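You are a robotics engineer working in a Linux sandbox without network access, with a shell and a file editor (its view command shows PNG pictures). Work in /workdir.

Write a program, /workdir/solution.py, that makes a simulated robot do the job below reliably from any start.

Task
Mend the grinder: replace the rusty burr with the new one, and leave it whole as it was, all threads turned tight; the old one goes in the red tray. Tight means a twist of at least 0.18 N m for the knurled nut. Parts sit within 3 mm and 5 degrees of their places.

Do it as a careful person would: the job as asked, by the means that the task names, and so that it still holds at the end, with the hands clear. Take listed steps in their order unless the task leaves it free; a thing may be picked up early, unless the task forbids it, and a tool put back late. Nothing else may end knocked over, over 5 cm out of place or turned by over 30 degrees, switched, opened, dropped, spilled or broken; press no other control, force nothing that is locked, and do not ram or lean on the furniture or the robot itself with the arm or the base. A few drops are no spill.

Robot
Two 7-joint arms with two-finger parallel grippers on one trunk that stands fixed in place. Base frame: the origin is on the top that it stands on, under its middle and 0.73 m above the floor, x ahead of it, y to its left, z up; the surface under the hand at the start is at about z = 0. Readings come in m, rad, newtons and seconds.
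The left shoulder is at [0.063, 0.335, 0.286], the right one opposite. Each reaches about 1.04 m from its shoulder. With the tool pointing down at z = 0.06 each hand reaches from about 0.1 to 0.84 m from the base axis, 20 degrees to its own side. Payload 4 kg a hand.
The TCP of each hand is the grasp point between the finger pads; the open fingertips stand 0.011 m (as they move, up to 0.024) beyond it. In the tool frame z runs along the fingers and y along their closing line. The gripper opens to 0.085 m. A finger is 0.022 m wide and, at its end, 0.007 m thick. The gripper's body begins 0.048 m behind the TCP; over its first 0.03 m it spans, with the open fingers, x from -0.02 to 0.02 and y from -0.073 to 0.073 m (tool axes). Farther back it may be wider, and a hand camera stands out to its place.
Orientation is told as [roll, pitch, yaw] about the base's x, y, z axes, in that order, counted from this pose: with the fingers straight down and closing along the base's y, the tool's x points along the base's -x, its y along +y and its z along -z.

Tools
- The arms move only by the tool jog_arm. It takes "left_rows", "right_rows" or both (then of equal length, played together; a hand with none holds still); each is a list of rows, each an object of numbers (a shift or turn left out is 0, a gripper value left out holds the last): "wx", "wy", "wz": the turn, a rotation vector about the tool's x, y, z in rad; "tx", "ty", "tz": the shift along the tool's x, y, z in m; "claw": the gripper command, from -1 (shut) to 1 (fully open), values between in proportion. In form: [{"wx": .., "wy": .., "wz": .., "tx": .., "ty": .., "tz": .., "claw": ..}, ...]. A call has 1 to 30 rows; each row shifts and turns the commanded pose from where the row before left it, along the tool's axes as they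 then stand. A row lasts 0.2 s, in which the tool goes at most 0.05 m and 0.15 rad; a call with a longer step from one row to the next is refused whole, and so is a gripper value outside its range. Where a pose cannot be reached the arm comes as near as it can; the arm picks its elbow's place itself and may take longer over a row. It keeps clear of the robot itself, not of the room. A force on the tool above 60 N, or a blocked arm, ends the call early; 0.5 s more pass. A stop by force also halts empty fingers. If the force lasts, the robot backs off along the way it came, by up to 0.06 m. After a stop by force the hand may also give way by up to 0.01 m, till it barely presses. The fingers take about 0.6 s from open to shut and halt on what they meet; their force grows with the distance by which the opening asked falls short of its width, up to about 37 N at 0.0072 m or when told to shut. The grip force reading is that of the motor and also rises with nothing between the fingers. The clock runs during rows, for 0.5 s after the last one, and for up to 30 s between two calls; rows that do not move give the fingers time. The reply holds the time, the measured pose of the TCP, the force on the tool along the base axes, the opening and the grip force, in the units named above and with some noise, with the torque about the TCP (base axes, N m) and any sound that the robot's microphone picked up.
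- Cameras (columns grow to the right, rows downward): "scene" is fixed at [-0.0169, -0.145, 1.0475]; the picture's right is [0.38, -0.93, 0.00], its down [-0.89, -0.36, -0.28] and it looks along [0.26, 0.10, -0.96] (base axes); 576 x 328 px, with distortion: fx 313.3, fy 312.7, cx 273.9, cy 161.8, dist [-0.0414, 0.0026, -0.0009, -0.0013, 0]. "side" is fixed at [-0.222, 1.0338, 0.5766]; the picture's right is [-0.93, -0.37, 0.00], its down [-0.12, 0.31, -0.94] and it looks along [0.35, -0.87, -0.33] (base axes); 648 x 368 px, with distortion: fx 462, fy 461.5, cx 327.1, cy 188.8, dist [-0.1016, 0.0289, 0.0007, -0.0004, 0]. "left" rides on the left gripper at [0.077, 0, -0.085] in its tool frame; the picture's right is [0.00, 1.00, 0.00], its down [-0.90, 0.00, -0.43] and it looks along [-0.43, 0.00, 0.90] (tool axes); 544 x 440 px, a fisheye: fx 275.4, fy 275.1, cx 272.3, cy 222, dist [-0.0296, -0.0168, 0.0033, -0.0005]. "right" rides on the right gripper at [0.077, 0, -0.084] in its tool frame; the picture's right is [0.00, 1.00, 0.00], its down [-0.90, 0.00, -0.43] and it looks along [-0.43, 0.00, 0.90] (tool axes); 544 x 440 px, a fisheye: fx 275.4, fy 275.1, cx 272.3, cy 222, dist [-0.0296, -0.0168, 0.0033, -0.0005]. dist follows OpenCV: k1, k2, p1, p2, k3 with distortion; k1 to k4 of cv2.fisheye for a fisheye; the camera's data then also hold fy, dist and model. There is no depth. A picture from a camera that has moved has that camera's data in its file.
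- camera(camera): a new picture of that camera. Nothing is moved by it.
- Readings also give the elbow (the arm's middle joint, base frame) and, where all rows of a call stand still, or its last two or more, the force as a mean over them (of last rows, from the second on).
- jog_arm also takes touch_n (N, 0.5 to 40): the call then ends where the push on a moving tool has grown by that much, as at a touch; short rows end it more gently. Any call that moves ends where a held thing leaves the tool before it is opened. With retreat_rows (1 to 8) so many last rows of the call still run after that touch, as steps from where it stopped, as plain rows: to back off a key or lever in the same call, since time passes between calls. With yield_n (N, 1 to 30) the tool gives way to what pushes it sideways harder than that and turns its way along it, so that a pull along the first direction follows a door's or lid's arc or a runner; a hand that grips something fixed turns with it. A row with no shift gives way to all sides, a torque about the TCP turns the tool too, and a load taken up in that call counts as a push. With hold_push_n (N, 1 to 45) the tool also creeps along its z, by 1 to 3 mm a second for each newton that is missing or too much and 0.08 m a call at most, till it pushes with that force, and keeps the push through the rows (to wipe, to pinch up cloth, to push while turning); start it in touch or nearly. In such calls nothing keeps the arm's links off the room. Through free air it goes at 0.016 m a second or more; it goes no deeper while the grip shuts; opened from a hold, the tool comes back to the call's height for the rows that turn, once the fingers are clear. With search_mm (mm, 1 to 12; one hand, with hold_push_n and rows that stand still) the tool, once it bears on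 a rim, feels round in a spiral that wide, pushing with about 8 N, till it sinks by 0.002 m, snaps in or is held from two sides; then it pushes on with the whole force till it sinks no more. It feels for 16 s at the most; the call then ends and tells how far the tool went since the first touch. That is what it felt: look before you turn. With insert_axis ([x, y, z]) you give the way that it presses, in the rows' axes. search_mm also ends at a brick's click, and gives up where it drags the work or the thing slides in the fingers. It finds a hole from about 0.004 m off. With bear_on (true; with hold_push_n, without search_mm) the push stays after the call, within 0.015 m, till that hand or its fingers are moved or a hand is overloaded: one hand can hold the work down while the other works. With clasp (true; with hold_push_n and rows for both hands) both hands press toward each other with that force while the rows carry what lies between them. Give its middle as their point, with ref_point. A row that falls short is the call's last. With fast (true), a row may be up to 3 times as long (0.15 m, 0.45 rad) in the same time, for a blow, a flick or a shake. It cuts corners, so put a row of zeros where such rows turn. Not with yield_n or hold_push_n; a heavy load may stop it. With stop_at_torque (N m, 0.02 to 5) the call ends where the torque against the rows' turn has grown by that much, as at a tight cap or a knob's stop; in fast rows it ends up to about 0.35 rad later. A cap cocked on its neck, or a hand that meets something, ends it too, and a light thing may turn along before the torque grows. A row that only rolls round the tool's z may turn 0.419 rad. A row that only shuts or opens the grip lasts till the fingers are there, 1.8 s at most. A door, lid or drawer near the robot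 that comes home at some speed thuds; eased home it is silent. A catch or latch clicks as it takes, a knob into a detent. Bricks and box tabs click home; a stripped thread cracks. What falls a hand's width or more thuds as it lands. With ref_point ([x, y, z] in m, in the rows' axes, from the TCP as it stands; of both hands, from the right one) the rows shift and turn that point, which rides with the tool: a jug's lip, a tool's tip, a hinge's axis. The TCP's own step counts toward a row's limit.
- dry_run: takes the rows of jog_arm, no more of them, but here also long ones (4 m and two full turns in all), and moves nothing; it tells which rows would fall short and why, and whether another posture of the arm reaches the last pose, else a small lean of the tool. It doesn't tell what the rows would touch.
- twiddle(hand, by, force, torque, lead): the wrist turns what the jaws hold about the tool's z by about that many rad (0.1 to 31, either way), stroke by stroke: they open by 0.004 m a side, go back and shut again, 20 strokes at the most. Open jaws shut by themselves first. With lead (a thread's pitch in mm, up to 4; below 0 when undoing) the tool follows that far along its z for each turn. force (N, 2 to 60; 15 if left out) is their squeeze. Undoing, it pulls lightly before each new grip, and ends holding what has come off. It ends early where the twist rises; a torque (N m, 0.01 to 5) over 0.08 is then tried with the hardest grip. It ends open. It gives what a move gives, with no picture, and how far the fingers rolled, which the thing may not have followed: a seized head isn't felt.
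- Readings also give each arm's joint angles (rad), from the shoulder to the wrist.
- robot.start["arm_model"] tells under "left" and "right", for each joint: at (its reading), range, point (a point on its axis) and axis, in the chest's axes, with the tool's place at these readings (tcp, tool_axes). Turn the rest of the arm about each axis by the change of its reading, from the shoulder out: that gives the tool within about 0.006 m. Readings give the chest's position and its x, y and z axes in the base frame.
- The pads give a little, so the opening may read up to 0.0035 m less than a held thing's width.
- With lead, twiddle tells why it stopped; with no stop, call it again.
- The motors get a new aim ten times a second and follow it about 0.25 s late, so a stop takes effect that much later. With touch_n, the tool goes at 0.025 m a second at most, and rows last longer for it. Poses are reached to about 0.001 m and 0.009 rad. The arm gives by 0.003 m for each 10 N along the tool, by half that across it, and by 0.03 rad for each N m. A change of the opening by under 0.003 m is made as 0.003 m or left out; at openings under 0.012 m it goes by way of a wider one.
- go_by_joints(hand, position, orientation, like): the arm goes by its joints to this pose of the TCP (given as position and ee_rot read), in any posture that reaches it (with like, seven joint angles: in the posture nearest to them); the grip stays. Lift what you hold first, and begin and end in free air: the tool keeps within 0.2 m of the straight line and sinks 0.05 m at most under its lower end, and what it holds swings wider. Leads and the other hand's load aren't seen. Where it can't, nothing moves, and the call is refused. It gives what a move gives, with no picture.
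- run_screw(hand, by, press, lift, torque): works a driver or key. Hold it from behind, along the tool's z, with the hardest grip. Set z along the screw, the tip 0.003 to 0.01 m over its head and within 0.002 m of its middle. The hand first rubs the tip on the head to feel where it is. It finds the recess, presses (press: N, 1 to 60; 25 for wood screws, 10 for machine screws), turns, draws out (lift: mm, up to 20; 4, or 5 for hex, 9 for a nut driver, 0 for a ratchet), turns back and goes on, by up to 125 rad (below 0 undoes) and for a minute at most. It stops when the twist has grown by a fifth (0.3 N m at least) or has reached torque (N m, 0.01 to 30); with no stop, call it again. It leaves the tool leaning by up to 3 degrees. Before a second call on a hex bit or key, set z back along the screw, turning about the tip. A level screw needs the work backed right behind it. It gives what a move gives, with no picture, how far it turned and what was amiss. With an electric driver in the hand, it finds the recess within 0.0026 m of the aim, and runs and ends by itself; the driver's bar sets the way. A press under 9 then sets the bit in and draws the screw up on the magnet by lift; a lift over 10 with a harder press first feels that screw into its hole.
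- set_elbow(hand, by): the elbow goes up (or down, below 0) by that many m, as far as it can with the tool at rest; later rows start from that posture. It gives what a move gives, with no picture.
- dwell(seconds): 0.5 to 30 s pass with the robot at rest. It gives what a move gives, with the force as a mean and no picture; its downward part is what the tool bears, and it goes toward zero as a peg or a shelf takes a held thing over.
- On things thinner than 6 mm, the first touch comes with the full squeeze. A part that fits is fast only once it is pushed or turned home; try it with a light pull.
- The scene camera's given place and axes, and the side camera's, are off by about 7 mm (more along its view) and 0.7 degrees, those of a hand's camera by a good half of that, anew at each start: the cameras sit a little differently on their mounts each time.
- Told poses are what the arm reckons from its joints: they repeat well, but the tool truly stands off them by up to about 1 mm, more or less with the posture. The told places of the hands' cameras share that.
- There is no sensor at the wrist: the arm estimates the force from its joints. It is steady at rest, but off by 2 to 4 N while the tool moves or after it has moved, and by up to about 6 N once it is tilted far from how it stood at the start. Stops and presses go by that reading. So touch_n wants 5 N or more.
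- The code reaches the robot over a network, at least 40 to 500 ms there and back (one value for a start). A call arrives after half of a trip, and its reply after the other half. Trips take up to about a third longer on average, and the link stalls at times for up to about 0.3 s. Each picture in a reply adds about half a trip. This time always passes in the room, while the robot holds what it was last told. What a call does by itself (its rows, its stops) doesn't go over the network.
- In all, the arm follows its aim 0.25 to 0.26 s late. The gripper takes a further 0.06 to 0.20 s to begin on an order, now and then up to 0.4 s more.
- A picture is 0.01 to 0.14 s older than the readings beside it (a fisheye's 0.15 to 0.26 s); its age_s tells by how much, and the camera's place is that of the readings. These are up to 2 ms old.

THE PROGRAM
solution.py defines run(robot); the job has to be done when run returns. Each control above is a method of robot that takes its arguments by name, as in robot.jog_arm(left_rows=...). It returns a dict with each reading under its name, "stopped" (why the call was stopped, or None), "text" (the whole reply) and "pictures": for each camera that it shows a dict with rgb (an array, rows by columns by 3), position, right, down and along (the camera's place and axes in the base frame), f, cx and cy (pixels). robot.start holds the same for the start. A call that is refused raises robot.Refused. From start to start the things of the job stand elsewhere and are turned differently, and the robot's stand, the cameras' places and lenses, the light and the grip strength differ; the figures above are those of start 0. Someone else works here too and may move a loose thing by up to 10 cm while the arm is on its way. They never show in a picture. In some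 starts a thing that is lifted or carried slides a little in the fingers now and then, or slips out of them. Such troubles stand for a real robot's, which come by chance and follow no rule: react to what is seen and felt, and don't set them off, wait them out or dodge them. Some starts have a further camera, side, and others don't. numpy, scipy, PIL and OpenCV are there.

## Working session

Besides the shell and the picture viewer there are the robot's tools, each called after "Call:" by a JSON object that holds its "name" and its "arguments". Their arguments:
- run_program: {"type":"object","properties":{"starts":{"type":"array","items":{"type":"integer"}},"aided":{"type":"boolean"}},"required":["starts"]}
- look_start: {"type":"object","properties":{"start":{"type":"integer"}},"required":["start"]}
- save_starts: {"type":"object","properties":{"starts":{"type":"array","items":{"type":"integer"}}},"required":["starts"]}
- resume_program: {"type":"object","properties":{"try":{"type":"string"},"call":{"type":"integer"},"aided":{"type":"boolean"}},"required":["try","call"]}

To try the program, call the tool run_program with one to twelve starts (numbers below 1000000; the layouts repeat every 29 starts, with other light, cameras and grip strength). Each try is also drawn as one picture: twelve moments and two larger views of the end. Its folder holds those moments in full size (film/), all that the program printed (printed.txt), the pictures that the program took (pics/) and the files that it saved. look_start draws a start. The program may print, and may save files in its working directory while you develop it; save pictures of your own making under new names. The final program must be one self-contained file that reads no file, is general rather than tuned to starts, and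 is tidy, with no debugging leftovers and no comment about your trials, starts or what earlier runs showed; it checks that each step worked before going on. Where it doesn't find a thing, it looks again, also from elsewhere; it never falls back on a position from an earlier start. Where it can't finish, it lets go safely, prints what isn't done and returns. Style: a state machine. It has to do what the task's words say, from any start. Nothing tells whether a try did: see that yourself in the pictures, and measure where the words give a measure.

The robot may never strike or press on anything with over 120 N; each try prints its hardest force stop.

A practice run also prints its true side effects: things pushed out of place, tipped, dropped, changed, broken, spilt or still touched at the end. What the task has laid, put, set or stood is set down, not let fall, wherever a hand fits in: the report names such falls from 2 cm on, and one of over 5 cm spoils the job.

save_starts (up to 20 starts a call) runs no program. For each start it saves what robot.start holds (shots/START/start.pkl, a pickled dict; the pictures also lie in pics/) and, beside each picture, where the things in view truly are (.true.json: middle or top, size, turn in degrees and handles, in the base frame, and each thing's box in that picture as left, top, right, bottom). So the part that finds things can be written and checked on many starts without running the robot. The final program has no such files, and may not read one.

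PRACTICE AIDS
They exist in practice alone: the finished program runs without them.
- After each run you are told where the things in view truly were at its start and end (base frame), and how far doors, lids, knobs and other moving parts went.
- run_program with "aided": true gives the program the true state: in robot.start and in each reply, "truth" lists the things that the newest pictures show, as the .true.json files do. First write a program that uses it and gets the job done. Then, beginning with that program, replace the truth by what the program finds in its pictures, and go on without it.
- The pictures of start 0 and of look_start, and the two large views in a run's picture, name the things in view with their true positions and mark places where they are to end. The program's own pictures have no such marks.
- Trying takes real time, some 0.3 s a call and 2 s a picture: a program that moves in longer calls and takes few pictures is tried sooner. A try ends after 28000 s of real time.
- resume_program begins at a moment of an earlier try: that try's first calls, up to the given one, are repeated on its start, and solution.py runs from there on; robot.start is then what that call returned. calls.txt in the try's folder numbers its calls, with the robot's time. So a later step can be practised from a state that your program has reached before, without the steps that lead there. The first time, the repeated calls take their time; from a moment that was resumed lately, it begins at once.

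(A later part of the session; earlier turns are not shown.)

```bash
cd /workdir; md5sum solution.py /tmp/final_v1.py; ls -d runs/024_*; ls runs/024_start5139; for d in runs/024_*; do echo "== $d"; tail -n 6 $d/printed.txt; done
```

```text
a92827f53156bdf6b1164685fba9101b  solution.py
a92827f53156bdf6b1164685fba9101b  /tmp/final_v1.py
runs/024_start1015
runs/024_start10294
runs/024_start11325
runs/024_start12356
runs/024_start2046
runs/024_start3077
runs/024_start4108
runs/024_start5139
runs/024_start6170
runs/024_start7201
runs/024_start8232
runs/024_start9263
calls.txt
film
film.png
pics
printed.txt
solution.py
== runs/024_start1015
done
== runs/024_start10294
done
== runs/024_start11325
pick_up: the hopper is not where it was
done
== runs/024_start12356
done
== runs/024_start2046
done
== runs/024_start3077
done
== runs/024_start4108
pick_up: the fingers shut to 0 mm, not 45 mm
done
== runs/024_start5139
fit: the part left the fingers
done
== runs/024_start6170
put_aside: the part left the fingers
done
== runs/024_start7201
done
== runs/024_start8232
done
== runs/024_start9263
done
```

View /workdir/runs/024_start5139/film.png

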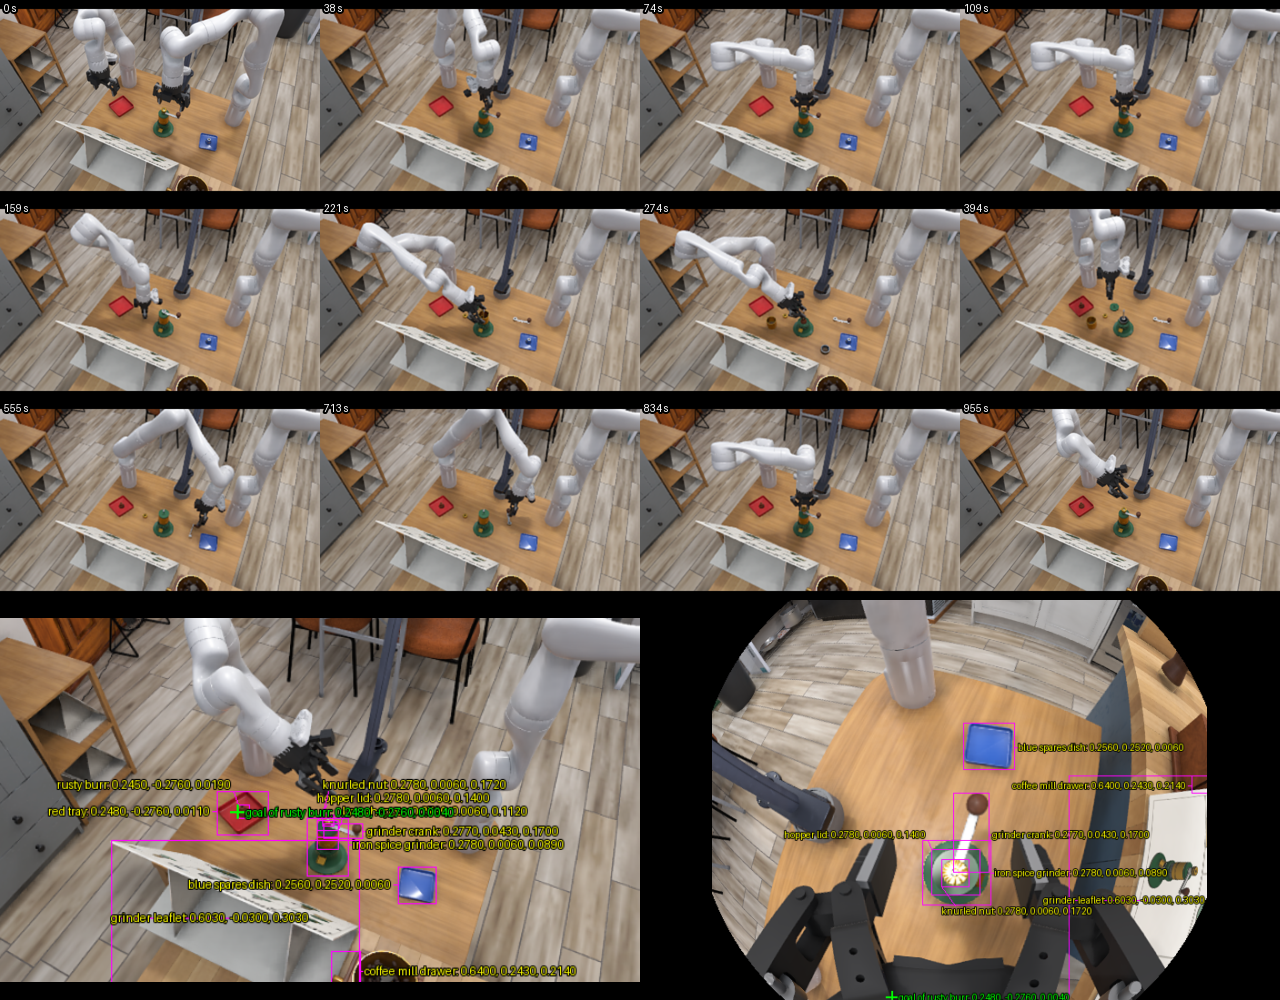

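View /workdir/runs/024_start6170/film.png

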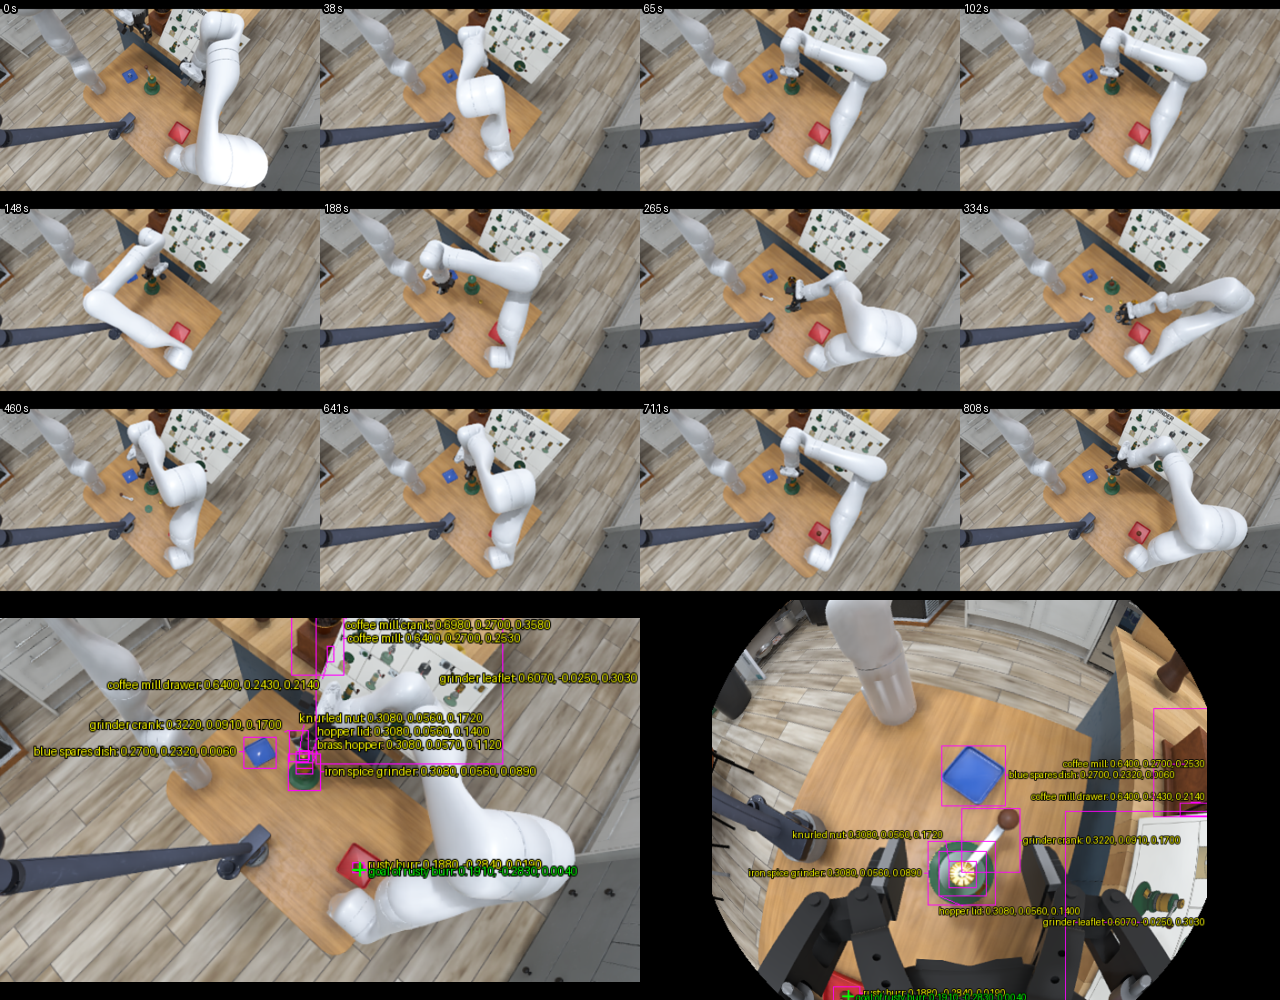

